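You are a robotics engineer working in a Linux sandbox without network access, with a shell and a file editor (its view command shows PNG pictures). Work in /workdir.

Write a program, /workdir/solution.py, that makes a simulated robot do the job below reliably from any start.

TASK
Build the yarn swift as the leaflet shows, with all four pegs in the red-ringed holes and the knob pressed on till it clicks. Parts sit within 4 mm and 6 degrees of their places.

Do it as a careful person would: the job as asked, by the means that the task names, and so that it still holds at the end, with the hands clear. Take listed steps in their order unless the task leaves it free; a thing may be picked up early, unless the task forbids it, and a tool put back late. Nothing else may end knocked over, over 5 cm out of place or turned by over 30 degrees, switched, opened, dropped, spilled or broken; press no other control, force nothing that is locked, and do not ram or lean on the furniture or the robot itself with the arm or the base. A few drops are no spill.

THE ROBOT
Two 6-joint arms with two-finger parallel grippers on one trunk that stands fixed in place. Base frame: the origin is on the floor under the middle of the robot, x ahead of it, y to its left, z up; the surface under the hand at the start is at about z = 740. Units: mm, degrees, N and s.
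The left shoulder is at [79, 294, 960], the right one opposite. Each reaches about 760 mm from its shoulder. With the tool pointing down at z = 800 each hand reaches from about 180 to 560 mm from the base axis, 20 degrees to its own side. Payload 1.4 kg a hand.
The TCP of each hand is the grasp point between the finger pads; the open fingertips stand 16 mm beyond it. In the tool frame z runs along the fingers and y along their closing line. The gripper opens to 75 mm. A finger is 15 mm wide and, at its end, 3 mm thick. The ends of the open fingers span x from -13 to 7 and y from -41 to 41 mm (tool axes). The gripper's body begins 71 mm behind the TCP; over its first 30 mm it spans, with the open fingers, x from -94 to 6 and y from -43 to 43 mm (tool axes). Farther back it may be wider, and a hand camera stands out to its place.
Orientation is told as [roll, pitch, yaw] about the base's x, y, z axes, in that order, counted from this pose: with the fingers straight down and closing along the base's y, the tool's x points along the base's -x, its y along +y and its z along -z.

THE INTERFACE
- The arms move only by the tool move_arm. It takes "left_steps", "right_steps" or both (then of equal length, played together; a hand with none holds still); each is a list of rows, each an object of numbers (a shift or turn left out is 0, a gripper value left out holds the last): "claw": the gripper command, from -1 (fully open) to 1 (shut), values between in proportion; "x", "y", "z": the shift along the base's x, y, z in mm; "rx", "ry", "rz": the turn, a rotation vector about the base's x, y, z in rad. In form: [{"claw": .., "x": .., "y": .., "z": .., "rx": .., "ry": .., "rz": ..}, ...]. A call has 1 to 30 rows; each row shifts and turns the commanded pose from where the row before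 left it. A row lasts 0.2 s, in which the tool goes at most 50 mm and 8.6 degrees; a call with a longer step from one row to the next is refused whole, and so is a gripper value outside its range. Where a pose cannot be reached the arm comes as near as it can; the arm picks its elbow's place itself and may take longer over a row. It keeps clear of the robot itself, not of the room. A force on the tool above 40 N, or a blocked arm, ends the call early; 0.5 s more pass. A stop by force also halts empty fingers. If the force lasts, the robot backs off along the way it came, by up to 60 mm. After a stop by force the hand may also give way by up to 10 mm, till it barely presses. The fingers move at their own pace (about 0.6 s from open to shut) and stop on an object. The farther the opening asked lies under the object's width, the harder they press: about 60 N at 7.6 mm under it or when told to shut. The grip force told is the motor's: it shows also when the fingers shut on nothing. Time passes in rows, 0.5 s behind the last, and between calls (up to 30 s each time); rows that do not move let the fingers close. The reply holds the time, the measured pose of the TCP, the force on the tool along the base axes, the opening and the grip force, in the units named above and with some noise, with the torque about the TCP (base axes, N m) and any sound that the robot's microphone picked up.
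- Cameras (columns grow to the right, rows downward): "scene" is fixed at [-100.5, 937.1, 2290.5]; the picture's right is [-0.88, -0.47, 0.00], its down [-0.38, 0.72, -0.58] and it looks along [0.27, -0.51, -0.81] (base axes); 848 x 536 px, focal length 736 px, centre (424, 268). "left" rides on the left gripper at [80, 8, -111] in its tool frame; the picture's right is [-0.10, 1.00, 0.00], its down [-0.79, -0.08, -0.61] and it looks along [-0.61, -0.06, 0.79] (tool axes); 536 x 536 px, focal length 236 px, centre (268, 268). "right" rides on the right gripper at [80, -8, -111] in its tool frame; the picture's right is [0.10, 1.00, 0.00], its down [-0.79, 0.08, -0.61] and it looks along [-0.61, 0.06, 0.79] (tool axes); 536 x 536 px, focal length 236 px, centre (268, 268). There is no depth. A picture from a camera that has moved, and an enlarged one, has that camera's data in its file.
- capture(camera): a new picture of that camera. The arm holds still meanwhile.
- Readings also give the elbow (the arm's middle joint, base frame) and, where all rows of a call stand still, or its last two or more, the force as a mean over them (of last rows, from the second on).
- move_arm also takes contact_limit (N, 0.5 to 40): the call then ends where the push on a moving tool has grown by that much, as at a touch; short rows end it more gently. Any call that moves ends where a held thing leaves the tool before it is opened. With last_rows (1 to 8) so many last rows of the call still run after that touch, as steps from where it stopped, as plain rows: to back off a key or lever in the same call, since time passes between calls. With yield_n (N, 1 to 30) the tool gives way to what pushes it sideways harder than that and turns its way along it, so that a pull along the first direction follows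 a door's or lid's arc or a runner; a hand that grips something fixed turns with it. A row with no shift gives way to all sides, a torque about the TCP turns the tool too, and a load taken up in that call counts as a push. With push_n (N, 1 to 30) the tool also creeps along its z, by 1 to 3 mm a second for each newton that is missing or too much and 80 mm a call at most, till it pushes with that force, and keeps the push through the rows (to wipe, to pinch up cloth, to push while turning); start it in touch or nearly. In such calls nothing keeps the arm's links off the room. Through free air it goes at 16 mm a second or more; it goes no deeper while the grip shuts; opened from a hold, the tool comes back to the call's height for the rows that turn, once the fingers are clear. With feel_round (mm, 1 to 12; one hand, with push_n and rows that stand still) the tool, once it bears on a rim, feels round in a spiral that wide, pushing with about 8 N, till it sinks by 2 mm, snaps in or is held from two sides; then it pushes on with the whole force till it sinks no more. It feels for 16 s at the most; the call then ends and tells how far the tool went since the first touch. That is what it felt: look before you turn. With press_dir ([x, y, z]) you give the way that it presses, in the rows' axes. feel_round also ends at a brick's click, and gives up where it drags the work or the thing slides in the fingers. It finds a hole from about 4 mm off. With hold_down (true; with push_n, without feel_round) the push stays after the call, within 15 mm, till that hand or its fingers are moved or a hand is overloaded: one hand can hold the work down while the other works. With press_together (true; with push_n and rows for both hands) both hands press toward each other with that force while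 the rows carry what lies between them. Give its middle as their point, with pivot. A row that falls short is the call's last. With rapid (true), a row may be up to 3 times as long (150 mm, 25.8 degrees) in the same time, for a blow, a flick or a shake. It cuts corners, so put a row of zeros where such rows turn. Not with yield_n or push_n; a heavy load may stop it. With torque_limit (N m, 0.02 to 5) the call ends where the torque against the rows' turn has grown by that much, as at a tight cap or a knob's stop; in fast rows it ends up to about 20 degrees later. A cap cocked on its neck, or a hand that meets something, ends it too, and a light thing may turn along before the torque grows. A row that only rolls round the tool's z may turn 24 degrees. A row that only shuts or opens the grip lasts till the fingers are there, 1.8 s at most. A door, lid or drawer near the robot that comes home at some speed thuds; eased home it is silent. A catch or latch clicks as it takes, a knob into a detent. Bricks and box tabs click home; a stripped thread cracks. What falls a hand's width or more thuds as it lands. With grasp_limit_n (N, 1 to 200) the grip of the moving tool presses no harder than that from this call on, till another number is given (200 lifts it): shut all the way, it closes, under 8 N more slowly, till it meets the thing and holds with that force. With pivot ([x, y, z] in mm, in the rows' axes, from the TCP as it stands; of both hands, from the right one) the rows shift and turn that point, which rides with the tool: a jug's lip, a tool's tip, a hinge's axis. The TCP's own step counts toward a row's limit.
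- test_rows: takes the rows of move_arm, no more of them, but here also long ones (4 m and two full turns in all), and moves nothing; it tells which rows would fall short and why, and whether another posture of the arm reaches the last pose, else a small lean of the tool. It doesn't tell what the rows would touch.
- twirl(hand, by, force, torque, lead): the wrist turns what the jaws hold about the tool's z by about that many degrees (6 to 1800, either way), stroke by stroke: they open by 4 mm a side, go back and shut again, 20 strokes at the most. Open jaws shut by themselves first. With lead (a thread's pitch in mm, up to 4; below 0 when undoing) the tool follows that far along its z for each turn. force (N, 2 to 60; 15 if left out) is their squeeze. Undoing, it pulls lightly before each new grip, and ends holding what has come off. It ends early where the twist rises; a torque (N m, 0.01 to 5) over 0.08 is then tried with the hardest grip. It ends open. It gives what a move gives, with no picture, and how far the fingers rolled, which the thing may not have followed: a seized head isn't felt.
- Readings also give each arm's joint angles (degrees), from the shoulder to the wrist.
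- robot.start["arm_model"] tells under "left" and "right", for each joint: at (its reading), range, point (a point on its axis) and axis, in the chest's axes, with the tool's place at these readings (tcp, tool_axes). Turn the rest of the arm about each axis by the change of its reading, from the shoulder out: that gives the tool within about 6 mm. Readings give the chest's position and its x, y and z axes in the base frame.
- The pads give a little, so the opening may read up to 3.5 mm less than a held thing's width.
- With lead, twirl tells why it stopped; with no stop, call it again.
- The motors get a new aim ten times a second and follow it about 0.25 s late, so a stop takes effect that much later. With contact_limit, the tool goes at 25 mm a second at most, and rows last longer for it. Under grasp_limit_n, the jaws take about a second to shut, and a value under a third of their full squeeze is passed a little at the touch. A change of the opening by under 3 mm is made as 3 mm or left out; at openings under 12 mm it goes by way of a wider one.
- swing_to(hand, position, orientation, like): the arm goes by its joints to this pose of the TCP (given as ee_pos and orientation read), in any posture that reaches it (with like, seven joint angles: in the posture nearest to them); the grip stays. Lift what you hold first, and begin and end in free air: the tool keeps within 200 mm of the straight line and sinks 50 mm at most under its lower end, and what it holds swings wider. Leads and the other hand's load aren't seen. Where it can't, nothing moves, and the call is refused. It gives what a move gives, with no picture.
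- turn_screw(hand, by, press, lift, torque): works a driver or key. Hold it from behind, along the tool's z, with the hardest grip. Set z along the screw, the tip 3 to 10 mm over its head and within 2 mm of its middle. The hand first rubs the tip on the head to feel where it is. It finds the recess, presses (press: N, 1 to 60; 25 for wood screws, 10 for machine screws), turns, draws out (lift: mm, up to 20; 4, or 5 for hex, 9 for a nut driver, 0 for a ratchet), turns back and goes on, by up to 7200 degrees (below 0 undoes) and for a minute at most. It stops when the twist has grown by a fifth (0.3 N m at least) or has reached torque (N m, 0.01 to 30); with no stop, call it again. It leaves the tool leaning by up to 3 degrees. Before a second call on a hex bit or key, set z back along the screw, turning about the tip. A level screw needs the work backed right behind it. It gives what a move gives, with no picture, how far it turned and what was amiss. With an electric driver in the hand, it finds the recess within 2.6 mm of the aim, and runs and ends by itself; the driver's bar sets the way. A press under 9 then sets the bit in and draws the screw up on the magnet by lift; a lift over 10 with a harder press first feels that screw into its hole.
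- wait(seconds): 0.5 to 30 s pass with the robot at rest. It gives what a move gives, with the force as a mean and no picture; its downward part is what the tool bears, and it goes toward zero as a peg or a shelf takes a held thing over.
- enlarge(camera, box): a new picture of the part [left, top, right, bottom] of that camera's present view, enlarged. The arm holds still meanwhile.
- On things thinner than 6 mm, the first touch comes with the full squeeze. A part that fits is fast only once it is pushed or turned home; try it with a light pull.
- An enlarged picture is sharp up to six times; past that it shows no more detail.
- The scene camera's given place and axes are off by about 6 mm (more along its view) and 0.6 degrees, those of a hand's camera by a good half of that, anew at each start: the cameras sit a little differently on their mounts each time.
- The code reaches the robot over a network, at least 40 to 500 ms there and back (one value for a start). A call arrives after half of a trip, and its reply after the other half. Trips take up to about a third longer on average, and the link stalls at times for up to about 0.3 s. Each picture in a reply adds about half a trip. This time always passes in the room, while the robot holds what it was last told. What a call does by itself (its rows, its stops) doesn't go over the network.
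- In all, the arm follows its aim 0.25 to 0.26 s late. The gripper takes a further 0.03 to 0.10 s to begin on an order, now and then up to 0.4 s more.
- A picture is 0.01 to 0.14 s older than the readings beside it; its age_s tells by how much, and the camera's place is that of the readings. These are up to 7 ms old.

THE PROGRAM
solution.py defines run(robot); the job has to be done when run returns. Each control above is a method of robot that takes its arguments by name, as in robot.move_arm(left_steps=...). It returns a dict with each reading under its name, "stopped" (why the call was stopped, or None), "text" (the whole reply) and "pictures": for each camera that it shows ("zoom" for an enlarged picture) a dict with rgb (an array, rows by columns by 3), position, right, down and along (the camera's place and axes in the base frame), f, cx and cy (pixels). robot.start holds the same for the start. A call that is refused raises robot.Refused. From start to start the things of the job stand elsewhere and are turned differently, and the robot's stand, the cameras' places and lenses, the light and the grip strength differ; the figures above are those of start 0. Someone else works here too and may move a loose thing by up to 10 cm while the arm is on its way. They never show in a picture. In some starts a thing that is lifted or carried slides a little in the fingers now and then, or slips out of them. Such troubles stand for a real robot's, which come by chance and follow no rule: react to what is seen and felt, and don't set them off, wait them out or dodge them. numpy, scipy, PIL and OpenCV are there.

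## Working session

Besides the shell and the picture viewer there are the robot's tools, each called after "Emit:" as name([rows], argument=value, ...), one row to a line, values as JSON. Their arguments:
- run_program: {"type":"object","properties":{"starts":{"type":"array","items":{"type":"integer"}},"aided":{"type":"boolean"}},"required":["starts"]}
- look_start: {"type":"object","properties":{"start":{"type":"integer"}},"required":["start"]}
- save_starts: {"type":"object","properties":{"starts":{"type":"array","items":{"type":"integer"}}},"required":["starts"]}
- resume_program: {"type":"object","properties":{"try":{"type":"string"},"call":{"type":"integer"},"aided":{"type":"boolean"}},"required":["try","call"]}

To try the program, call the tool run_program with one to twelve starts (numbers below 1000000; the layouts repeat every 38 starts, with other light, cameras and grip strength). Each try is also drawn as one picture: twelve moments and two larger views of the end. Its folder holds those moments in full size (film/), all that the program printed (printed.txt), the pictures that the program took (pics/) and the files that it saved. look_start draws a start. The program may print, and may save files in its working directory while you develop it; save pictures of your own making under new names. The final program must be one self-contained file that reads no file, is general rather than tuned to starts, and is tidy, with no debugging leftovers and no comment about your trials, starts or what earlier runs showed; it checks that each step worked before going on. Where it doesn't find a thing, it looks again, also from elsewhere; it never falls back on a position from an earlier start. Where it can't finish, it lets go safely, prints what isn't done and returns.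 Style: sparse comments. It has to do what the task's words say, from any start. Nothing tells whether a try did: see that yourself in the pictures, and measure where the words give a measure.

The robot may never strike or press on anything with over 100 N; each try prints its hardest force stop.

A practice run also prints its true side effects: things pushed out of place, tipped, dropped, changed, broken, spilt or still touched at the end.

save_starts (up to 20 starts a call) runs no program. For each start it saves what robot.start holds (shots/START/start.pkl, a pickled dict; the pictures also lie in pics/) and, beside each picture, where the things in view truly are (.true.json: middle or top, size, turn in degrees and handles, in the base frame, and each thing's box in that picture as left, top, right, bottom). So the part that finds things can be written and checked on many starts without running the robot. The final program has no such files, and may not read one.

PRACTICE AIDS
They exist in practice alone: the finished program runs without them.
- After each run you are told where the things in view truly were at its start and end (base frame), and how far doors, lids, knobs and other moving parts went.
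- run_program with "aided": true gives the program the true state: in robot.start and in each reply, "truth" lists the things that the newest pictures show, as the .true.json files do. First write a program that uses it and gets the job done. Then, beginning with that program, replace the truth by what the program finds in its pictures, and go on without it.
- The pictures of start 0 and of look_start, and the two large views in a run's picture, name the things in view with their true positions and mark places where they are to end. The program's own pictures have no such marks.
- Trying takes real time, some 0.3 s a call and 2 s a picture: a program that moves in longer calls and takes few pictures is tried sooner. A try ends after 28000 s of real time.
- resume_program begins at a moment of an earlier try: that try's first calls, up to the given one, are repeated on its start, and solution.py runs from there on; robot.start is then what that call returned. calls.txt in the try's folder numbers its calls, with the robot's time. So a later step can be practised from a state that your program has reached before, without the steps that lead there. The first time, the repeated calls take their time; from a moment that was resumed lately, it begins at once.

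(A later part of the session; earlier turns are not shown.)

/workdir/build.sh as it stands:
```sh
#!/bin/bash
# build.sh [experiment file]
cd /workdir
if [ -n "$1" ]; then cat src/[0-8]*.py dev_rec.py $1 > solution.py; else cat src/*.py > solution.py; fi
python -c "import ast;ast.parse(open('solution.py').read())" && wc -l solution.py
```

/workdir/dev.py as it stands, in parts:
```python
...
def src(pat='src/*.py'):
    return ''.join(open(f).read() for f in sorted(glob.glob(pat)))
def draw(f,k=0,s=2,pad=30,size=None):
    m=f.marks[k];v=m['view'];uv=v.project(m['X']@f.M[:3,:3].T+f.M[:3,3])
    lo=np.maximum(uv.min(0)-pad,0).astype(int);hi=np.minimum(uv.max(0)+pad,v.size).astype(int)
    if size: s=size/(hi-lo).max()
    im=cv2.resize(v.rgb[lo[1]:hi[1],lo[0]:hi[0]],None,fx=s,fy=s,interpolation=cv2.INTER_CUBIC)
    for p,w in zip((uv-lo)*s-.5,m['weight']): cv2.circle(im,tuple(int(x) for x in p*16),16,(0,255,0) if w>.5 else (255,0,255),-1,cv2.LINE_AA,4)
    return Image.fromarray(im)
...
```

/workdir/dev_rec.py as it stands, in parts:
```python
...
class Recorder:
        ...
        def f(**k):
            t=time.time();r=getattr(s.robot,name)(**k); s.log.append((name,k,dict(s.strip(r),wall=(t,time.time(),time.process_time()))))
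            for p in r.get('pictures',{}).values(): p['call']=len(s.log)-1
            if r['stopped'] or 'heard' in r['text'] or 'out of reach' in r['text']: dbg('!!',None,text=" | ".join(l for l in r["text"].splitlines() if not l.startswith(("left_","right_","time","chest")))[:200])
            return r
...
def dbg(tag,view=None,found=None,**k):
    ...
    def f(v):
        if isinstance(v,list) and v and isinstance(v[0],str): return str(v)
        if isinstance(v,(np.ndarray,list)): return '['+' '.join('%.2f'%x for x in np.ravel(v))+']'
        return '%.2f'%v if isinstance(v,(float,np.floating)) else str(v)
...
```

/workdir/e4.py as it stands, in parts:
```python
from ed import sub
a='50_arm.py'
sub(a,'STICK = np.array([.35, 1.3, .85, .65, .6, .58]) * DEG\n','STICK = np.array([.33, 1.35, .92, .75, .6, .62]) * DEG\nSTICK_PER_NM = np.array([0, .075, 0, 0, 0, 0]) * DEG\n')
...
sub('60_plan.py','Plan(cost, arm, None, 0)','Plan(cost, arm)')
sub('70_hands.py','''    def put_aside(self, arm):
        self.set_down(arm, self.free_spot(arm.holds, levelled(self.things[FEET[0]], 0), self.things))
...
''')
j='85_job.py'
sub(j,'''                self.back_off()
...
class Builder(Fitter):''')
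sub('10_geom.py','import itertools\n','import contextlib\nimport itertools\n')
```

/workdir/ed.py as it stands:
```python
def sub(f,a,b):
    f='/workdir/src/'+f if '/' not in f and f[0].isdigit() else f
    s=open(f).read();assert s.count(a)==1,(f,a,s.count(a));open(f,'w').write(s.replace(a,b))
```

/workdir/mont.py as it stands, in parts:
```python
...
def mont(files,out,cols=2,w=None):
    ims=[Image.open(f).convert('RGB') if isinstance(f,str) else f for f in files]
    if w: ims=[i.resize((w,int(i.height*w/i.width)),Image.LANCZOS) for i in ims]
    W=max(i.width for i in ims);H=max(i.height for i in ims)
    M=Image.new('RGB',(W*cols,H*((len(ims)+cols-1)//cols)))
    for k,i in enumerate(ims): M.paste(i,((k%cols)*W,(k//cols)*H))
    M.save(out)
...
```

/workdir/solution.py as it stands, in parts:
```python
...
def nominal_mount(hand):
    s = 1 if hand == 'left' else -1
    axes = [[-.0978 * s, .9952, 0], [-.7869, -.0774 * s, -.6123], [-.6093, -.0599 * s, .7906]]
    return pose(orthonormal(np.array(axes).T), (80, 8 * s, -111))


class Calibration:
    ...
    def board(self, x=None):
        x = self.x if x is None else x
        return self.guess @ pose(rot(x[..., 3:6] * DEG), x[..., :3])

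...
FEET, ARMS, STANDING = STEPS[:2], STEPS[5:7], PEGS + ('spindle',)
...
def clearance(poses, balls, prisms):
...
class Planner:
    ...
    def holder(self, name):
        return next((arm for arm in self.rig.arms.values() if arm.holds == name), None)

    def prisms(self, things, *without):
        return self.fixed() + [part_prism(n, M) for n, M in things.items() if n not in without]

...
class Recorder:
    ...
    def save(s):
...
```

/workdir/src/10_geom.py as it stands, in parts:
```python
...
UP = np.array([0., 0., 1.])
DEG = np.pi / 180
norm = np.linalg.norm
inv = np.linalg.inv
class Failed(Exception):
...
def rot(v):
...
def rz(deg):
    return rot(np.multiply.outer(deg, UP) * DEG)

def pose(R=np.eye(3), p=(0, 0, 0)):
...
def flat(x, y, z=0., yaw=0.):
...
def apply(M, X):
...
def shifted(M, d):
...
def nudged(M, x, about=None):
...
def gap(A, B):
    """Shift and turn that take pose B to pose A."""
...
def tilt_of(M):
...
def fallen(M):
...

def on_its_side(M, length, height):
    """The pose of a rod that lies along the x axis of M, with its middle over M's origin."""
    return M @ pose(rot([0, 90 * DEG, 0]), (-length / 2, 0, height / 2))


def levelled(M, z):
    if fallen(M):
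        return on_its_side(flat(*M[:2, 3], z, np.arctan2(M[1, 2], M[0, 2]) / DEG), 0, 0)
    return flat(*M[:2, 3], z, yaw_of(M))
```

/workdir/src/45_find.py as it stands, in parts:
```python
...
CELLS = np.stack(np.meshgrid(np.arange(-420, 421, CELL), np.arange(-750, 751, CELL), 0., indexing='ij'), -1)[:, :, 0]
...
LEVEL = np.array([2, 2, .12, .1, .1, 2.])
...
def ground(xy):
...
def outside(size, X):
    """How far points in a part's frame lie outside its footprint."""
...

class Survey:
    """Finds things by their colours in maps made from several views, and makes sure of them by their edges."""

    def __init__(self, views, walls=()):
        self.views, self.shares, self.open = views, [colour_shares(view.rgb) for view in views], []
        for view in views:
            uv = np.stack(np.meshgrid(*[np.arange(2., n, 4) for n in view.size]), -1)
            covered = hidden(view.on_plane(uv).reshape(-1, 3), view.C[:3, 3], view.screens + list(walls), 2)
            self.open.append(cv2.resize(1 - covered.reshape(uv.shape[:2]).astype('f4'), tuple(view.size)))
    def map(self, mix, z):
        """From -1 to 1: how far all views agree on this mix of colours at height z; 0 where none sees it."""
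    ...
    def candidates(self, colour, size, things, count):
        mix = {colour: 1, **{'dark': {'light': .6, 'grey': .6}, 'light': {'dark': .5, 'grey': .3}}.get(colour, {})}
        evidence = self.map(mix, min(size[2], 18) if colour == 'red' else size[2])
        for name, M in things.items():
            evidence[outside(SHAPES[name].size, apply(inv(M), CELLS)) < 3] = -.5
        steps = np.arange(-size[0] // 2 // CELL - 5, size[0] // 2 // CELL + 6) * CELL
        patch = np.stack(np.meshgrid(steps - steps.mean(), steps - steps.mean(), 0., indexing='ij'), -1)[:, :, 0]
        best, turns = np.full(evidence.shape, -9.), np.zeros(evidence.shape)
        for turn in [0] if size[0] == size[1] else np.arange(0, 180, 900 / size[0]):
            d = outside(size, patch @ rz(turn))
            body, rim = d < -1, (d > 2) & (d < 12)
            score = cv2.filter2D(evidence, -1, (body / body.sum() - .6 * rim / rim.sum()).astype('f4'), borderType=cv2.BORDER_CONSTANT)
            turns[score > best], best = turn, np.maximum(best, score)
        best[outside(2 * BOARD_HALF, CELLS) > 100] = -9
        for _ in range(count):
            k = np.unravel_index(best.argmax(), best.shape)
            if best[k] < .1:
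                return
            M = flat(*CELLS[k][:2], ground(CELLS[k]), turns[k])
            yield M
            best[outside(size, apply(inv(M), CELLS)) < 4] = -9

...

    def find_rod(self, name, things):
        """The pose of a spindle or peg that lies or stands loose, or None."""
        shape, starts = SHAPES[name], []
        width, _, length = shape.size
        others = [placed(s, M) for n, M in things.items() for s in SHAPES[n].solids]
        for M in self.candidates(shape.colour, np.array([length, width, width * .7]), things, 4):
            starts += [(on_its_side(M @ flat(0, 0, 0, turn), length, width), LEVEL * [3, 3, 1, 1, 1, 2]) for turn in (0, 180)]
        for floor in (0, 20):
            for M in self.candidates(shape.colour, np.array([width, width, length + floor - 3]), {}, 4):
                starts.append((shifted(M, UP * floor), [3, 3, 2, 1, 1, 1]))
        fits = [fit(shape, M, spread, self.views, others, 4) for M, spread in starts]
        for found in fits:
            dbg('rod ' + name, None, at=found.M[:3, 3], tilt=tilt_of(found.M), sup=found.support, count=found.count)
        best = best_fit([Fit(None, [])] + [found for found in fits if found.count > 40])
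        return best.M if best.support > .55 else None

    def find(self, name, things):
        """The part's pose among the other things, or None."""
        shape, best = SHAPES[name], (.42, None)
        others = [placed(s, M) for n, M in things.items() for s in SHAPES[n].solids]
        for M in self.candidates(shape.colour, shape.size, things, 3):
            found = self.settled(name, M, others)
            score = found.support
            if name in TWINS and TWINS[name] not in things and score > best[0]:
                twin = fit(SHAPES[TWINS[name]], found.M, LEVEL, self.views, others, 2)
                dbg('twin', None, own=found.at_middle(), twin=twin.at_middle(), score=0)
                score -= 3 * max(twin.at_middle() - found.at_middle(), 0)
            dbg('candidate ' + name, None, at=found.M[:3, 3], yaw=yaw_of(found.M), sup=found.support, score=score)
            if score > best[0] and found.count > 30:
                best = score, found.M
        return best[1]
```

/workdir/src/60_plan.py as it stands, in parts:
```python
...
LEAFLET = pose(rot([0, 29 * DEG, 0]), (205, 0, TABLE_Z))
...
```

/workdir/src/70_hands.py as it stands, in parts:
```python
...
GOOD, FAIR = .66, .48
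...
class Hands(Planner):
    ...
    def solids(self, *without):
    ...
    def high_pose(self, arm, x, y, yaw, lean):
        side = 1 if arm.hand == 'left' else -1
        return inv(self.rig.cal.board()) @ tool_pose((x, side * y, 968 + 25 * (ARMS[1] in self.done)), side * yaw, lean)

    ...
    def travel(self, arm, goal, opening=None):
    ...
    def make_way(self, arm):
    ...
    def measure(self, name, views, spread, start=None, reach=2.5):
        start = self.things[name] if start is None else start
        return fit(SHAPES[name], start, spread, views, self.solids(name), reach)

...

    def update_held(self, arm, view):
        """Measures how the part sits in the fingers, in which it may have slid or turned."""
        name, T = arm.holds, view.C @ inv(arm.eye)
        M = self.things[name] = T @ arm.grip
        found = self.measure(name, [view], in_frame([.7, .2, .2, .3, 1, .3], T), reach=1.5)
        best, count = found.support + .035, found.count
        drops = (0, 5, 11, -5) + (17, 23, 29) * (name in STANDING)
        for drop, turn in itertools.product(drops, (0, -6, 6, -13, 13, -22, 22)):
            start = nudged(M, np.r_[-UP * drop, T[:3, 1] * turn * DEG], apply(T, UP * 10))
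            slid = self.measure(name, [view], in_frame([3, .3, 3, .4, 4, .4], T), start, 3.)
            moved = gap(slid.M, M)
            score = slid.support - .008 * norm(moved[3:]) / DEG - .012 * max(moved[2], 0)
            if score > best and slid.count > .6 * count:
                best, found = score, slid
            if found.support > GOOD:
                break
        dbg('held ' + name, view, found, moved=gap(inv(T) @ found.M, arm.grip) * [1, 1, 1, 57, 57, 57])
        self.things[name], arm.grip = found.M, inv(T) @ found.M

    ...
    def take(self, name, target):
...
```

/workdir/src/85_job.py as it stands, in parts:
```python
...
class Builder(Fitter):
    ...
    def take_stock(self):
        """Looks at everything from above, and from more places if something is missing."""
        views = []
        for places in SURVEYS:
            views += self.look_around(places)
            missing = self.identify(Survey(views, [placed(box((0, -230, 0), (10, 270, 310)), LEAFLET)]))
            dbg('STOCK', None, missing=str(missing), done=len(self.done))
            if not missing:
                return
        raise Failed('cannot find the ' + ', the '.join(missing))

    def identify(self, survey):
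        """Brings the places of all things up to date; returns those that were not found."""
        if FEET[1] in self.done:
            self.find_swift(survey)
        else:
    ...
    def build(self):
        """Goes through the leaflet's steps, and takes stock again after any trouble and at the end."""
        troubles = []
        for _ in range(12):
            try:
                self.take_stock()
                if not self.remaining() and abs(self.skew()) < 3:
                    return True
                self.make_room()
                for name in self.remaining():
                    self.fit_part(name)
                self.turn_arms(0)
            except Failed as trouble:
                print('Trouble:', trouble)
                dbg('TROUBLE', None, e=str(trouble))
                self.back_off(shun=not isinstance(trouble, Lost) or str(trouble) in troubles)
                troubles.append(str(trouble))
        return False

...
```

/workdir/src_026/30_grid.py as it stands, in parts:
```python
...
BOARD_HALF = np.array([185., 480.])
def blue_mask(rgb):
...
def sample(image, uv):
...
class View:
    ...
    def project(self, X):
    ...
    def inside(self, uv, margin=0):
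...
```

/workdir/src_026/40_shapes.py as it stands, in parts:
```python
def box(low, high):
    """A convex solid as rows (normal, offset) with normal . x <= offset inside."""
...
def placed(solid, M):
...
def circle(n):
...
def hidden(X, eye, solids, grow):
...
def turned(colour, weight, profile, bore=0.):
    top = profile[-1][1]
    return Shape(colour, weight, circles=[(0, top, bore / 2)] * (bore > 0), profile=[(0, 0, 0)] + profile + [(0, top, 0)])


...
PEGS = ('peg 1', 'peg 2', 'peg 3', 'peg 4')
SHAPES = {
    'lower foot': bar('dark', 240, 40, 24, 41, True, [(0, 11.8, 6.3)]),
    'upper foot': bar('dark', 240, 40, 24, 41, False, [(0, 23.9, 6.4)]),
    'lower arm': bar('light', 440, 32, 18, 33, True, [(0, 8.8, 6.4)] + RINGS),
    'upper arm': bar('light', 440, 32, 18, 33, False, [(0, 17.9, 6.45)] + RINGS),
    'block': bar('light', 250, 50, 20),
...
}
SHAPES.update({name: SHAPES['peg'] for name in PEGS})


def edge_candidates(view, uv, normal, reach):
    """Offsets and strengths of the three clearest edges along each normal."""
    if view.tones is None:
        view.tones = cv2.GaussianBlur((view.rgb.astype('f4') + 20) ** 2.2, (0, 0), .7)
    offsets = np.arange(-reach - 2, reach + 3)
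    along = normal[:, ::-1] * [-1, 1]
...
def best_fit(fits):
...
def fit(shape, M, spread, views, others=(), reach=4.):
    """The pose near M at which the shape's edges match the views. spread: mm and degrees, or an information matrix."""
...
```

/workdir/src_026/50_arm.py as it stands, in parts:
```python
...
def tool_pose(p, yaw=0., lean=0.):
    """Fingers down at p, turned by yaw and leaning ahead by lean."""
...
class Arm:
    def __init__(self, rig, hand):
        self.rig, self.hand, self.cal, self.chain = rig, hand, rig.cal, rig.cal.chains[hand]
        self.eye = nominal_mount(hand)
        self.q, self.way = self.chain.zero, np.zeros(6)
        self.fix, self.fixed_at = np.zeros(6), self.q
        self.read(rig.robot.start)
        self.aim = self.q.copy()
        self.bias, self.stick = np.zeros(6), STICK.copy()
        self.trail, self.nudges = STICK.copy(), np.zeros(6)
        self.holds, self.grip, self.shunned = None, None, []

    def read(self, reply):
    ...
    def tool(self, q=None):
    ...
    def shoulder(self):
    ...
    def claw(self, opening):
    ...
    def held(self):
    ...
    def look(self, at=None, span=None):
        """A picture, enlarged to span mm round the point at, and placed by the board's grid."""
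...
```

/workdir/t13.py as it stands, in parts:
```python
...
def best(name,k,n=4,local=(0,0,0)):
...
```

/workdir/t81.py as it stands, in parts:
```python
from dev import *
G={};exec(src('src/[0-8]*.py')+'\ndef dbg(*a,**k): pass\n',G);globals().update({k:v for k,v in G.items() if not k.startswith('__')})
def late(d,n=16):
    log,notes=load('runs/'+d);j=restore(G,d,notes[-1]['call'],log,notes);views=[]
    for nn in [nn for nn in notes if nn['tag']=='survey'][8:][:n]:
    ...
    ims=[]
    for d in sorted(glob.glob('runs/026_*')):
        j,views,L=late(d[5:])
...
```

```bash
cd /workdir && cat > t84.py <<'E'
from t81 import *
ims=[]
for d in ('026_start11','026_start14','026_start3','026_start1'):
    j,views,L=late(d,8);S=Survey(views,[placed(box((0,-230,0),(10,270,310)),LEAFLET)])
    p=[l for l in L if l[0]=='spindle'][0][1];z=9 if p[2]<20 else 86
    for s in S.shares: s['other']=1-s['board']
    for mix in ({'grey':1},{'other':1}):
        e=S.map(mix,z)[70:210,100:300];ims.append(Image.fromarray(cv2.resize(((e+1)*127).clip(0,255).astype('u1'),None,fx=1.6,fy=1.6)).convert('RGB'))
    T=[]
    for v in views:
        P=p*[1,1,0]+UP*(z+1)
        if v.inside(v.project(P[None]),25)[0] and not hidden(P[None],v.C[:3,3],v.screens,2)[0]:
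            t=np.log(cv2.GaussianBlur(v.rgb.astype('f4'),(0,0),1)+6);t-=np.median(t[blue_mask(v.rgb)],0);r,g,b=sample(t,v.project(P[None]))[0];T.append([r-g,b-g,g])
    print(d,np.array(T).round(2).tolist())
mont(ims,'pics/a.png',4)
E
python t84.py | sed 's/\([0-9]\.[0-9][0-9]\)[0-9]*/\1/g'
```

```text
026_start11 [[0.34, -0.31, 0.40], [0.31, -0.27, 0.69]]
026_start14 [[0.31, -0.28, 0.61], [0.30, -0.27, 0.54], [0.34, -0.30, 0.34], [0.31, -0.28, 0.25]]
026_start3 [[0.31, -0.28, 0.66], [0.31, -0.28, 0.28], [0.33, -0.28, 0.25], [0.31, -0.28, 0.56], [0.33, -0.28, 0.41]]
026_start1 [[0.31, -0.25, 0.52], [0.25, -0.20, 0.46], [0.33, -0.28, 0.33], [0.30, -0.27, 0.49], [0.28, -0.25, 0.58]]
```

View /workdir/pics/a.png

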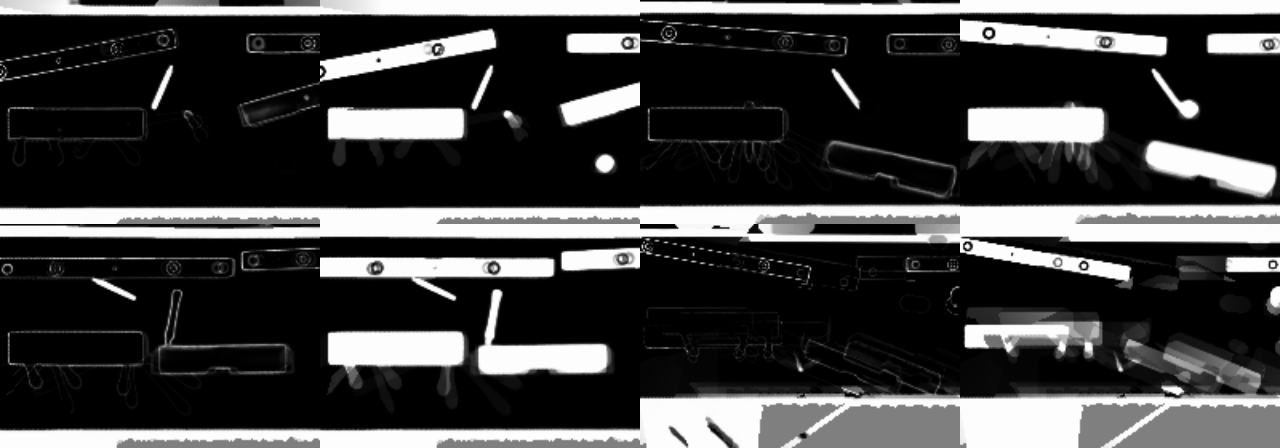

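```bash
cd /workdir && python - <<'E'
from ed import sub
sub('45_find.py',"""        steps = np.arange(-size[0] // 2""","""        evidence[(outside(2 * BOARD_HALF, CELLS) > -2 - size[2] / 6) & (colour == 'grey')] = -.5
        steps = np.arange(-size[0] // 2""")
sub('45_find.py',"""        for floor in (0, 20):
            for M in self.candidates(shape.colour, np.array([width, width, length + floor - 3]), {}, 4):
                starts.append((shifted(M, UP * floor), [3, 3, 2, 1, 1, 1]))
""","""        rods = {n: M for n, M in things.items() if SHAPES[n].size[2] > 50}
        for floor in (0, 22):
            for M in self.candidates(shape.colour, np.array([width, width, length + floor - 3]), rods, 5):
                starts.append((shifted(M, UP * floor), [3, 3, 2, 1, 1, 1]))
""")
E
python t83.py
```

```text
start1 missing ['spindle'] 9s TRUE [('s', [61.0, -150.0, 44.0]), ('p', [293.0, -335.0, 3.0])]
    peg 4 [-122. -152.   52.] ['0.57/64 t1 (-122 -152 0)', '0.51/84 t1 (-127 -159 21)', '0.47/149 t90 (313 -287 3)']
    spindle None ['0.42/244 t90 (170 131 6)', '0.39/268 t90 (188 7 6)', '0.38/289 t90 (187 -44 6)']
start11 missing ['spindle'] 8s TRUE [('s', [-48.0, -147.0, 6.0]), ('p', [2.0, -100.0, 52.0])]
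    peg 1 [   2. -100.   52.] ['0.81/219 t0 (2 -100 0)', '0.44/207 t1 (-4 -104 24)', '0.44/55 t90 (-188 -164 3)']
    spindle None ['0.49/229 t90 (-9 -166 6)', '0.44/222 t90 (-86 -123 6)', '0.44/290 t90 (188 -70 6)']
start14 missing ['peg 4', 'spindle'] 9s TRUE [('s', [-45.0, -65.0, 6.0]), ('p', [24.0, -244.0, 27.0])]
    peg 4 None ['0.38/108 t90 (-35 -485 3)', '0.36/240 t0 (10 -368 22)', '0.35/86 t90 (-138 -486 3)']
    spindle None ['0.55/205 t90 (-10 -35 6)', '0.49/167 t90 (-77 -92 6)', '0.39/183 t90 (186 163 6)']
start3 missing ['spindle'] 9s TRUE [('s', [-90.0, -237.0, 6.0]), ('p', [-38.0, -127.0, 9.0])]
    peg 2 [ -38. -127.    9.] ['0.75/328 t90 (13 -136 9)', '0.69/270 t90 (-89 -118 9)', '0.52/117 t1 (8 -415 22)']
    spindle None ['0.48/246 t90 (-111 -276 6)', '0.46/267 t90 (-68 -199 6)', '0.39/122 t90 (187 370 6)']
start5 missing ['peg 2', 'spindle'] 16s TRUE [('s', [205.0, -61.0, 0.0]), ('p', [165.0, -162.0, 9.0])]
    peg 1 [ 164. -162.    9.] ['0.75/250 t90 (143 -209 9)', '0.62/269 t90 (189 -105 9)', '0.52/262 t90 (171 -156 9)']
    peg 2 None ['0.49/62 t1 (-113 -344 21)', '0.42/150 t90 (-196 -99 3)', '0.41/144 t90 (-197 -209 3)']
    spindle None ['0.40/263 t90 (187 233 6)', '0.37/295 t90 (187 194 6)', '0.37/282 t90 (187 90 6)']
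start8 missing ['spindle'] 11s TRUE [('s', [268.0, -148.0, 0.0]), ('p', [14.0, -81.0, 9.0]), ('p', [-42.0, -307.0, 9.0])]
    peg 1 [ 13. -81.   9.] ['0.76/268 t90 (52 -46 9)', '0.76/286 t90 (-33 -256 9)', '0.63/285 t90 (-52 -359 9)']
    peg 2 [ -43. -307.    9.] ['0.76/286 t90 (-33 -256 9)', '0.63/285 t90 (-52 -359 9)', '0.46/109 t90 (-197 271 3)']
    spindle None ['0.47/237 t90 (188 35 6)', '0.43/266 t90 (188 -56 6)', '0.39/305 t90 (187 -235 6)']
```

```bash
cd /workdir && cat > t85.py <<'E'
from t81 import *
import re
s=src('src/[0-8]*.py').replace("            yield M\n","            SC.append(best[k]);yield M\n");G={'SC':[]};exec(s+'\ndef dbg(*a,**k): pass\n',G)
ims=[]
for d in sorted(glob.glob('runs/026_*')):
    j,views,L=late(d[5:],8);S=G['Survey'](views,[placed(box((0,-230,0),(10,270,310)),LEAFLET)])
    others=j.solids();rods={n:M for n,M in j.things.items() if n in PEGS};print(d[9:],[l[1].round() for l in L if l[0]=='spindle'])
    for size,th in (((89,12,8),j.things),((12,12,86),rods),((12,12,108),rods)):
        G['SC'].clear();o=[]
        for M in S.candidates('grey',np.array(size,float),th,3):
            st=[on_its_side(M@flat(0,0,0,t),89,12) for t in (0,180)] if size[0]>20 else [shifted(M,UP*(size[2]-86))]
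            F=[fit(SHAPES['spindle'],m,[6,6,.12,.1,.1,4] if size[0]>20 else [3,3,2,1,1,1],views,others,4) for m in st];f=best_fit(F)
            o.append('(%.0f %.0f) c%.2f s%.2f'%(*M[:2,3],G['SC'][-1],f.support))
            if norm(M[:2,3]-L[[l[0] for l in L].index('spindle')][1][:2])<8 and len(ims)<12: ims+=[draw(f,k,size=300,pad=8) for k in np.argsort([-len(m['X']) for m in f.marks])[:2]]
        print('   ',size,o)
mont(ims,'pics/a.png',5)
E
python t85.py
```

```text
start1 [array([  61., -150.,   44.])]
    (89, 12, 8) ['(180 81) c0.60 s0.42', '(183 -45) c0.52 s0.37', '(183 -150) c0.50 s0.38']
    (12, 12, 86) ['(-99 459) c1.19 s0.24', '(-63 459) c1.15 s0.32', '(-126 459) c1.11 s0.23']
    (12, 12, 108) ['(-159 456) c1.23 s0.15', '(-39 456) c1.22 s0.24', '(75 -66) c1.19 s0.19']
start11 [array([ -48., -147.,    6.])]
    (89, 12, 8) ['(-48 -144) c1.25 s0.49', '(-3 -165) c0.40 s0.37', '(-93 -123) c0.23 s0.39']
    (12, 12, 86) ['(-165 -309) c1.32 s0.28', '(-165 321) c1.24 s0.25', '(-57 -153) c1.18 s0.31']
    (12, 12, 108) ['(-108 -456) c1.29 s0.36', '(-159 -456) c1.28 s0.21', '(-72 -456) c1.26 s0.28']
start14 [array([-45., -65.,   6.])]
    (89, 12, 8) ['(-48 -66) c1.08 s0.54', '(180 120) c0.77 s0.39', '(180 219) c0.77 s0.37']
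    (12, 12, 86) ['(-99 459) c1.21 s0.20', '(-132 459) c1.19 s0.27', '(-162 459) c1.19 s0.16']
    (12, 12, 108) ['(60 -378) c1.29 s0.22', '(-159 456) c1.22 s0.19', '(-96 456) c1.21 s0.14']
start3 [array([ -90., -237.,    6.])]
    (89, 12, 8) ['(-87 -234) c1.20 s0.48', '(180 414) c0.70 s0.39', '(180 -15) c0.69 s0.36']
    (12, 12, 86) ['(-153 459) c1.19 s0.14', '(-99 459) c1.18 s0.21', '(-165 459) c1.16 s0.16']
    (12, 12, 108) ['(-159 456) c1.22 s0.12', '(60 -381) c1.21 s0.22', '(-102 456) c1.21 s0.15']
start5 [array([205., -61.,   0.])]
    (89, 12, 8) ['(183 96) c0.49 s0.36', '(183 45) c0.49 s0.37', '(183 189) c0.49 s0.40']
    (12, 12, 86) ['(-165 -450) c1.07 s0.10', '(120 459) c1.01 s0.17', '(-12 -453) c0.98 s0.11']
    (12, 12, 108) ['(78 54) c1.16 s0.32', '(75 36) c1.12 s0.20', '(102 456) c1.02 s0.17']
start8 [array([ 268., -148.,    0.])]
    (89, 12, 8) ['(183 -183) c0.47 s0.40', '(183 -132) c0.47 s0.39', '(183 -234) c0.46 s0.37']
    (12, 12, 86) ['(-165 435) c1.02 s0.15', '(165 -459) c0.98 s0.11', '(-165 459) c0.98 s0.09']
    (12, 12, 108) ['(78 -153) c1.13 s0.16', '(84 -144) c1.09 s0.16', '(-162 420) c0.98 s0.19']
```

View /workdir/pics/a.png

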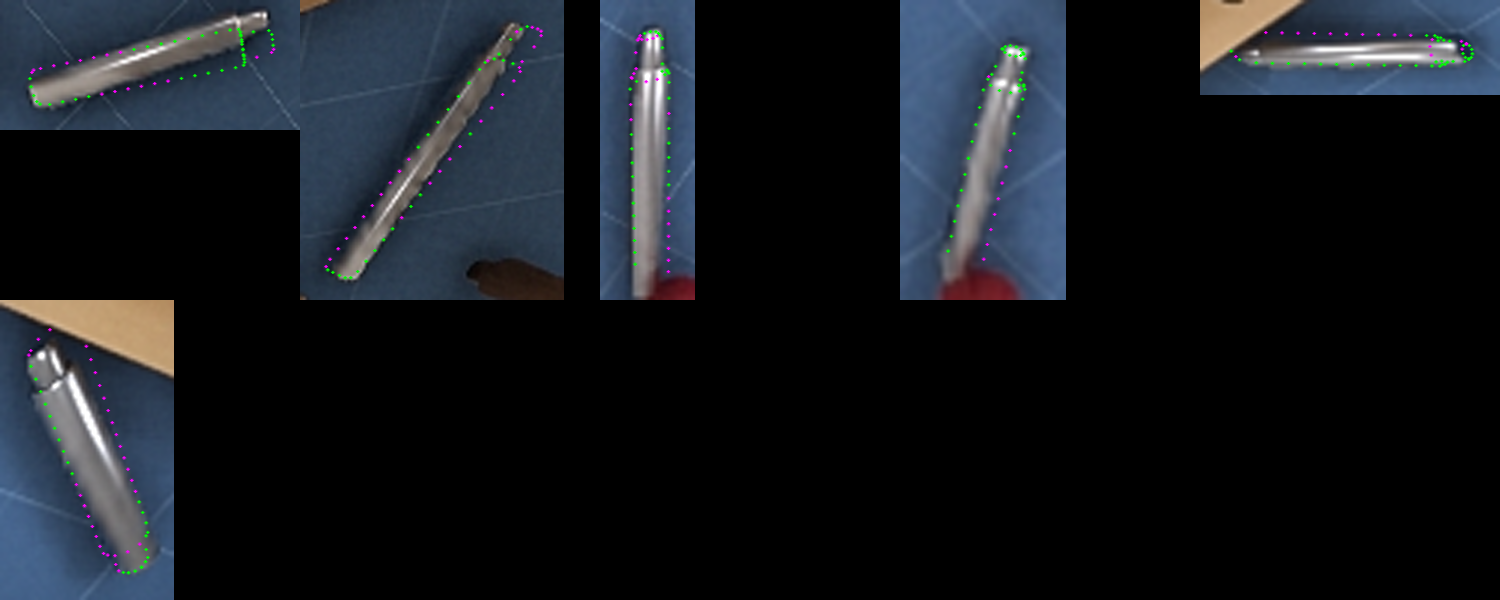

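```bash
cd /workdir && python - <<'E'
from ed import sub
sub('45_find.py',"""        evidence[(outside(2 * BOARD_HALF, CELLS) > -2 - size[2] / 6) & (colour == 'grey')] = -.5
""","")
sub('45_find.py',"""        for name, M in things.items():
            evidence[""","""        if colour == 'grey':
            evidence = cv2.morphologyEx(evidence, cv2.MORPH_TOPHAT, np.ones((7, 7))) - 1
        for name, M in things.items():
            evidence[""")
s=open('src/45_find.py').read()
a=s.index('    def find_rod');b=s.index('    def find(self')
s=s[:a]+'''    def find_rod(self, name, things):
        """The pose of a spindle or peg that lies or stands loose, or None."""
        shape, fits = SHAPES[name], []
        width, _, length = shape.size
        others = [placed(s, M) for n, M in things.items() for s in SHAPES[n].solids]
        for M in self.candidates(shape.colour, np.array([length, width, width * .7]), things, 3):
            fits.append(lying_fit(shape, M, self.views, others))
        rods = {n: M for n, M in things.items() if SHAPES[n].size[2] > 50}
        for floor in (0, 22):
            for M in self.candidates(shape.colour, np.array([width, width, length + floor - 3]), rods, 5):
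                starts = [shifted(M, d + UP * floor) for d in np.r_[np.zeros((1, 3)), circle(5) * 4]]
                fits.append(best_fit(fit(shape, start, [3, 3, 2, 1, 1, 1], self.views, others, 3) for start in starts))
        for found in fits:
            dbg('rod ' + name, None, at=found.M[:3, 3], tilt=tilt_of(found.M), sup=found.support, count=found.count)
        return max(((found.support, found.M) for found in fits if found.count > 70 and found.support > .6),
                   key=lambda pair: pair[0], default=(0, None))[1]

'''+s[b:]
s=s.replace('''class Survey:''','''def lying_fit(shape, middle, views, others):
    """The best fit of a rod that lies roughly along the x axis of middle, either way round."""
    starts = [on_its_side(middle @ flat(x, y, 0, turn + end), shape.size[2], shape.size[0])
              for x in (-3, 3) for y in (-3, 0, 3) for turn in (-4, 0, 4) for end in (0, 180)]
    return best_fit(fit(shape, start, LEVEL * [2, 2, 1, 1, 1, 2], views, others, 2.5) for start in starts)


class Survey:''')
open('src/45_find.py','w').write(s)
E
python t83.py
```

```text
start1 missing ['spindle'] 32s TRUE [('s', [61.0, -150.0, 44.0]), ('p', [293.0, -335.0, 3.0])]
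    peg 4 [ 292. -334.    3.] ['0.78/125 t90 (257 -372 3)', '0.57/64 t1 (-122 -152 0)', '0.50/82 t1 (-127 -160 21)']
    spindle None ['0.45/86 t0 (-190 -381 -10)', '0.44/155 t0 (-184 -260 20)', '0.44/110 t90 (-197 -50 0)']
start11 missing ['spindle'] 24s TRUE [('s', [-48.0, -147.0, 6.0]), ('p', [2.0, -100.0, 52.0])]
    peg 1 [   2. -100.   52.] ['0.81/221 t0 (2 -100 0)', '0.50/99 t90 (-180 -104 3)', '0.47/51 t90 (-188 -168 3)']
    spindle None ['0.55/56 t90 (-190 385 -0)', '0.52/75 t90 (-191 449 -0)', '0.47/68 t90 (-191 315 0)']
start14 missing ['peg 4', 'spindle'] 30s TRUE [('s', [-45.0, -65.0, 6.0]), ('p', [24.0, -244.0, 27.0])]
    peg 4 None ['0.39/157 t90 (-198 -105 3)', '0.38/234 t0 (10 -368 22)', '0.33/69 t1 (-121 405 22)']
    spindle None ['0.55/205 t90 (-9 -36 6)', '0.39/35 t0 (-201 -464 -6)', '0.36/144 t1 (-199 -228 -7)']
start3 missing ['spindle'] 32s TRUE [('s', [-90.0, -237.0, 6.0]), ('p', [-38.0, -127.0, 9.0])]
    peg 2 [ -38. -127.    9.] ['0.77/329 t90 (13 -136 9)', '0.52/110 t1 (8 -414 22)', '0.45/211 t90 (185 249 9)']
    spindle None ['0.51/222 t90 (-118 -273 6)', '0.40/147 t1 (-199 -112 -5)', '0.39/177 t90 (-199 -308 -0)']
start5 missing ['peg 2', 'spindle'] 41s TRUE [('s', [205.0, -61.0, 0.0]), ('p', [165.0, -162.0, 9.0])]
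    peg 1 [ 164. -162.    9.] ['0.75/250 t90 (143 -209 9)', '0.52/261 t90 (176 -146 9)', '0.49/62 t1 (-112 -344 21)']
    peg 2 None ['0.49/62 t1 (-112 -344 21)', '0.45/155 t0 (13 -406 19)', '0.44/148 t90 (-196 -93 3)']
    spindle None ['0.43/146 t0 (-182 -210 -3)', '0.43/112 t90 (-197 90 -0)', '0.42/155 t1 (-195 370 17)']
start8 missing ['spindle'] 44s TRUE [('s', [268.0, -148.0, 0.0]), ('p', [14.0, -81.0, 9.0]), ('p', [-42.0, -307.0, 9.0])]
    peg 1 [ 13. -81.   9.] ['0.77/268 t90 (52 -46 9)', '0.76/288 t90 (-33 -256 9)', '0.47/64 t0 (-72 290 -0)']
    peg 2 [ -43. -307.    9.] ['0.76/288 t90 (-33 -256 9)', '0.50/161 t90 (-198 -278 3)', '0.47/64 t0 (-72 290 -0)']
    spindle None ['0.43/110 t90 (-199 -7 -0)', '0.42/154 t1 (-182 75 -6)', '0.42/141 t1 (-184 -341 22)']
```

```bash
cd /workdir && python - <<'E'
from ed import sub
sub('45_find.py',"best[outside(2 * BOARD_HALF, CELLS) > 100] = -9","best[outside(2 * BOARD_HALF, CELLS) > (-8 if colour == 'grey' else 100)] = -9")
E
sed -i "s/F=\[fit(SHAPES\['spindle'\],m,.*$/f=lying_fit(SHAPES['spindle'],M,views,others) if size[0]>20 else best_fit(fit(SHAPES['spindle'],shifted(st[0],d),[3,3,2,1,1,1],views,others,3) for d in np.r_[np.zeros((1,3)),circle(5)*4])/; s/\[:2\]\]$/[:3]]/; s/'pics\/a.png',5/'pics\/a.png',6/; s/size=300/size=250/" t85.py && python t85.py | head -16
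```

```text
start1 [array([  61., -150.,   44.])]
    (89, 12, 8) ['(-177 207) c0.23 s0.34', '(-177 -468) c0.23 s0.40']
    (12, 12, 86) ['(60 -150) c0.88 s0.73', '(99 -63) c0.52 s0.31', '(177 -132) c0.49 s0.30']
    (12, 12, 108) ['(75 -66) c1.19 s0.23', '(-177 264) c0.75 s0.33', '(81 -54) c0.69 s0.27']
start11 [array([ -48., -147.,    6.])]
    (89, 12, 8) ['(-48 -144) c1.25 s0.53', '(-3 -165) c0.40 s0.40', '(-93 -123) c0.23 s0.41']
    (12, 12, 86) ['(-171 219) c1.36 s0.31', '(-171 294) c1.33 s0.42', '(-171 -66) c1.32 s0.30']
    (12, 12, 108) ['(-165 252) c1.38 s0.41', '(-165 219) c1.35 s0.31', '(-165 -75) c1.32 s0.29']
start14 [array([-45., -65.,   6.])]
    (89, 12, 8) ['(-48 -66) c1.08 s0.54', '(-9 -36) c0.36 s0.36', '(-90 -93) c0.25 s0.42']
    (12, 12, 86) ['(99 438) c0.67 s0.17', '(108 -219) c0.49 s0.20', '(108 -147) c0.46 s0.22']
    (12, 12, 108) ['(63 -378) c1.39 s0.22', '(78 -459) c1.06 s0.20', '(87 -216) c0.52 s0.21']
start3 [array([ -90., -237.,    6.])]
    (89, 12, 8) ['(-87 -234) c1.20 s0.51', '(-111 -279) c0.44 s0.50', '(-66 -189) c0.22 s0.33']
    (12, 12, 86) ['(105 78) c0.99 s0.17', '(135 177) c0.54 s0.22', '(108 276) c0.54 s0.22']
    (12, 12, 108) ['(63 -381) c1.35 s0.23', '(75 -462) c0.75 s0.24', '(-174 -42) c0.74 s0.27']
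```

View /workdir/pics/a.png

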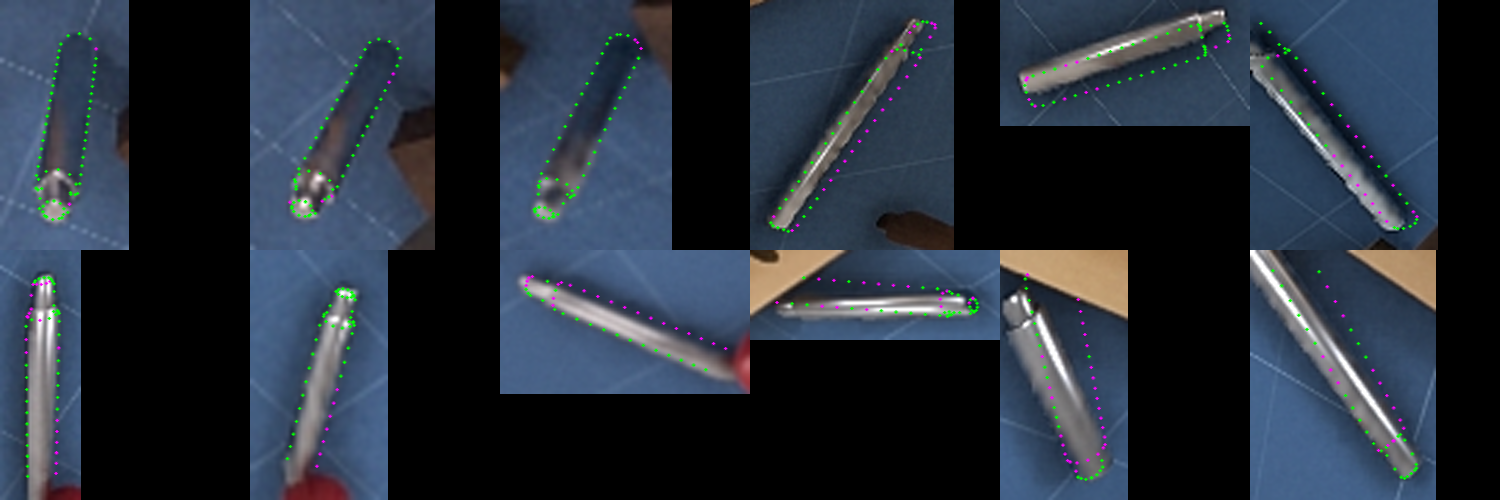

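```bash
cd /workdir && cat > t86.py <<'E'
from t81 import *
D=[]
for d in ('026_start11','026_start14','026_start3'):
    j,views,L=late(d,16);S=Survey(views[:8],[placed(box((0,-230,0),(10,270,310)),LEAFLET)]);M=next(S.candidates('grey',np.array([89,12,8.]),j.things,1));D.append((j,views,M,[l for l in L if l[0]=='spindle'][0][1]))
P=SHAPES['spindle'].profile[1:-1]
for k in (1,.85,.75,.65):
  for dz in (0,1,2):
    sh=turned('grey',.75,[(r*k,z,c) for r,z,c in P]);o=''
    for j,views,M,p in D:
        F=[best_fit(fit(sh,on_its_side(M@flat(0,y,dz,t+e),89,12),[4,4,.12,.1,.1,4],views,j.solids(),2.5) for y in (-3,0,3) for t in (-4,0,4)) for e in (0,180)]
        f=best_fit(F);o+='  %.2f %.2f err %s'%(F[0].support,F[1].support,(apply(f.M,UP*44.5)-p)[:2].round(1))
    print(k,dz,o)
E
python t86.py
```

```text
1 0   0.51 0.48 err [-0.2 -0.2]  0.52 0.57 err [0.6 1.9]  0.51 0.51 err [-1.3  0.6]
1 1   0.51 0.49 err [1.2 3.4]  0.52 0.58 err [0.8 2.1]  0.51 0.50 err [ 3.2 -1.5]
1 2   0.54 0.51 err [0.9 3.4]  0.53 0.58 err [0.7 2.2]  0.52 0.48 err [ 3.2 -2. ]
0.85 0   0.58 0.53 err [-0.  1.]  0.61 0.67 err [1.1 0.4]  0.59 0.60 err [ 1.1 -0.1]
0.85 1   0.60 0.56 err [-0.2  0.8]  0.64 0.70 err [1.  0.8]  0.60 0.56 err [ 0.3 -0. ]
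0.85 2   0.60 0.58 err [-0.4  0.7]  0.64 0.71 err [0.8 1.1]  0.60 0.56 err [ 0.3 -0.3]
0.75 0   0.65 0.60 err [0.  1.3]  0.69 0.73 err [0.7 0.1]  0.66 0.68 err [ 0.9 -0.3]
0.75 1   0.68 0.63 err [-0.1  1.2]  0.71 0.75 err [0.6 0.4]  0.67 0.69 err [ 0.7 -0.2]
0.75 2   0.70 0.67 err [-0.3  1.2]  0.74 0.76 err [0.5 0.6]  0.67 0.67 err [0.8 0.2]
0.65 0   0.68 0.63 err [0.1 1.4]  0.72 0.75 err [ 0.6 -0.2]  0.67 0.73 err [ 0.8 -0.5]
0.65 1   0.73 0.68 err [0.  1.2]  0.76 0.77 err [0.4 0.1]  0.69 0.74 err [ 0.5 -0.5]
0.65 2   0.76 0.71 err [-0.2  1.2]  0.79 0.79 err [1.2 1. ]  0.70 0.73 err [ 0.2 -0.8]
```

```bash
cd /workdir && python - <<'E'
from ed import sub
sub('40_shapes.py','''SHAPES.update({name: SHAPES['peg'] for name in PEGS})
''','''SHAPES.update({name: SHAPES['peg'] for name in PEGS})
GLEAM = turned('grey', 0, SHAPES['spindle'].profile[1:-1] * [.7, 1, 1])


def looks(name, M):
    """The shape to look for: a spindle that lies mirrors the board in its flanks, and only the band between them shows."""
    return GLEAM if name == 'spindle' and fallen(M) else SHAPES[name]
''')
sub('40_shapes.py',"profile=[(0, 0, 0)] + profile + [(0, top, 0)])","profile=[(0, 0, 0), *profile, (0, top, 0)])")
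s=open('src/45_find.py').read()
a=s.index('def lying_fit');b=s.index('class Survey')
s=s[:a]+'''def lying_fit(name, middle, views, others):
    """The best fit of a rod that lies roughly along the x axis of middle, either way round."""
    width, _, length = SHAPES[name].size
    starts = [on_its_side(middle @ flat(x, y, 0, turn + end), length, width)
              for x, y in ((-2, -2), (-2, 2), (2, -2), (2, 2)) for turn in (-4, 0, 4) for end in (0, 180)]
    return best_fit(fit(looks(name, M), M, LEVEL * [2, 2, 1, 1, 1, 2], views, others, 2.5) for M in starts)


'''+s[b:]
s=s.replace("fits.append(lying_fit(shape, M,","fits.append(lying_fit(name, M,").replace("width * .7]), things, 3)","width * .7]), things, 2)").replace("rods, 5)","rods, 4)")
open('src/45_find.py','w').write(s)
sub('70_hands.py',"return fit(SHAPES[name], start, spread,","return fit(looks(name, start), start, spread,")
sub('70_hands.py','''    def update_held(self''','''    def examine(self, name):
        """A close look from above at a rod that has fallen, to tell its ends apart."""
        M = self.things[name]
        point = apply(M, UP * SHAPES[name].size[2] / 2)
        arm = min((a for a in self.rig.arms.values() if not a.holds), key=lambda a: norm(a.shoulder() - point))
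        x, y, _ = apply(self.rig.cal.board(), point)
        self.make_way(arm)
        self.travel(arm, self.high_pose(arm, np.clip(x + 30, 320, 450), y * arm.side, 0, 0))
        middle = flat(*point[:2], ground(point), heading(M))
        view = arm.look(point, 170)
        found = lying_fit(name, middle, [view], self.solids(name))
        dbg('examine ' + name, view, found, moved=gap(found.M, M) * [1, 1, 1, 57, 57, 57],
            other=self.measure(name, [view], LEVEL, found.M @ pose(rot([np.pi, 0, 0]), UP * SHAPES[name].size[2])).support)
        if found.support > FAIR:
            self.things[name] = found.M

    def update_held(self''')
sub('70_hands.py','''        side = 1 if arm.hand == 'left' else -1
        return inv(self.rig.cal.board()) @ tool_pose((x, side * y, 968 + 25 * (ARMS[1] in self.done)), side * yaw, lean)''','''        return inv(self.rig.cal.board()) @ tool_pose((x, arm.side * y, 968 + 25 * (ARMS[1] in self.done)), arm.side * yaw, lean)''')
sub('50_arm.py',"        self.eye = nominal_mount(hand)\n","        self.side, self.eye = 1 if hand == 'left' else -1, nominal_mount(hand)\n")
sub('10_geom.py',"flat(*M[:2, 3], z, np.arctan2(M[1, 2], M[0, 2]) / DEG), 0, 0)","flat(*M[:2, 3], z, heading(M)), 0, 0)")
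sub('10_geom.py',"def on_its_side(","def heading(M):\n    return np.arctan2(M[1, 2], M[0, 2]) / DEG\n\n\ndef on_its_side(")
sub('85_job.py',"""            if not missing:
                return
        raise Failed('cannot find the ' + ', the '.join(missing))
""","""            if not missing:
                break
        else:
            raise Failed('cannot find the ' + ', the '.join(missing))
        for name in STANDING:
            if fallen(self.things[name]) and not self.holder(name):
                self.examine(name)
""")
E
cat > ex12.py <<'E'


def run(robot):
    robot = Recorder(robot)
    job = robot.job = Builder(robot)
    rng = np.random.default_rng(int(robot.start['pictures']['scene']['rgb'].sum()) % 100000)
    fit_part, dropped = job.fit_part, []

    def patched(name):
        if name == 'spindle' and not dropped:
            dropped.append(name)
            arm = job.take(name, None)
            a, b = job.things[name][:3, 3], job.things['lower foot'][:3, 3]
            for _ in range(200):
                p = a + (b - a) * rng.uniform(.2, .7) + [rng.uniform(-90, 10), 0, 0]
                if clearance(flat(*p[:2])[None], np.array([[0, 0, 10, 10.]]), job.prisms(job.things, name))[0] > 55: break
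            T = shifted(arm.tool(), (p - a) * [1, 1, 0] - UP * 5)
            T = nudged(T, np.r_[0, 0, 0, rz(rng.uniform(0, 360))[:, 0] * 14 * DEG])
            job.travel(arm, T)
            print('drop from', arm.held()[:3, 3].round())
            arm.holds = None
            arm.claw(50)
            del job.things[name]
            raise Failed('dropped on purpose')
        fit_part(name)
        if name == 'spindle':
            raise KeyboardInterrupt
    job.fit_part = patched
    try:
        job.build()
    except KeyboardInterrupt:
        print('spindle is in')
    except Exception:
        print(traceback.format_exc()[-900:])
    finally:
        print('calls', len(robot.log), 'time', robot.log[-1][2].get('time'), 'cpu %.0f' % time.process_time())
        robot.save()
E
sed -i 's/for _ in range(12):\n            try/XX/' src/85_job.py; python t83.py; ./build.sh ex12.py; sed -i 's/        for _ in range(12):$/        for _ in range(6):/' solution.py
```

```text
start1 missing [] 23s TRUE [('s', [61.0, -150.0, 44.0]), ('p', [293.0, -335.0, 3.0])]
    peg 4 [ 292. -334.    3.] ['0.72/127 t90 (256 -371 3)', '0.57/64 t1 (-122 -152 0)', '0.50/82 t1 (-127 -160 21)']
    spindle [  61. -150.   44.] ['0.73/343 t1 (61 -150 -1)', '0.38/59 t90 (-138 -440 6)', '0.36/129 t3 (-178 170 20)']
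start11 missing [] 23s TRUE [('s', [-48.0, -147.0, 6.0]), ('p', [2.0, -100.0, 52.0])]
    peg 1 [   2. -100.   52.] ['0.81/221 t0 (2 -100 0)', '0.46/51 t90 (-188 -167 3)', '0.44/90 t90 (-190 -209 3)']
    spindle [ -48. -145.    6.] ['0.61/224 t90 (-7 -163 6)', '0.42/55 t1 (-176 292 -1)', '0.41/146 t90 (-39 -145 6)']
start14 missing ['peg 4'] 25s TRUE [('s', [-45.0, -65.0, 6.0]), ('p', [24.0, -244.0, 27.0])]
    peg 4 None ['0.39/157 t90 (-198 -107 3)', '0.38/234 t0 (10 -368 22)', '0.33/69 t1 (-121 405 22)']
    spindle [-45. -65.   6.] ['0.70/218 t90 (-8 -39 6)', '0.45/217 t90 (22 -11 6)', '0.37/144 t1 (-153 133 -1)']
start3 missing [] 25s TRUE [('s', [-90.0, -237.0, 6.0]), ('p', [-38.0, -127.0, 9.0])]
    peg 2 [ -38. -127.    9.] ['0.76/329 t90 (13 -137 9)', '0.45/216 t90 (186 248 9)', '0.44/239 t1 (10 -368 22)']
    spindle [ -89. -238.    6.] ['0.71/289 t90 (-70 -197 6)', '0.65/134 t90 (-88 -236 6)', '0.27/308 t2 (-174 -39 23)']
start5 missing ['peg 2', 'spindle'] 35s TRUE [('s', [205.0, -61.0, 0.0]), ('p', [165.0, -162.0, 9.0])]
    peg 1 [ 164. -162.    9.] ['0.75/250 t90 (143 -209 9)', '0.52/267 t90 (192 -51 9)', '0.49/62 t1 (-112 -344 21)']
    peg 2 None ['0.49/62 t1 (-112 -344 21)', '0.43/152 t90 (-196 -97 3)', '0.42/108 t90 (-197 -232 3)']
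    spindle None ['0.76/47 t90 (144 -208 6)', '0.37/155 t0 (-180 -148 -1)', '0.37/152 t1 (-180 -139 -1)']
start8 missing ['spindle'] 34s TRUE [('s', [268.0, -148.0, 0.0]), ('p', [14.0, -81.0, 9.0]), ('p', [-42.0, -307.0, 9.0])]
    peg 1 [ 13. -81.   9.] ['0.77/268 t90 (52 -46 9)', '0.76/286 t90 (-33 -256 9)', '0.47/64 t0 (-72 290 -0)']
    peg 2 [ -43. -307.    9.] ['0.76/286 t90 (-33 -256 9)', '0.50/160 t90 (-197 -277 3)', '0.47/64 t0 (-72 290 -0)']
    spindle None ['0.41/136 t1 (-184 -337 23)', '0.38/144 t1 (-171 73 22)', '0.36/109 t1 (-130 158 -1)']
2290 solution.py
```

```bash
cd /workdir && sed -i 's/found.count > 70 and found.support > .6)/found.count > 100 and found.support > .53)/' src/45_find.py && ./build.sh ex12.py; sed -i 's/        for _ in range(12):$/        for _ in range(6):/' solution.py; grep -c "range(6):" solution.py
```

```text
2290 solution.py
2
```

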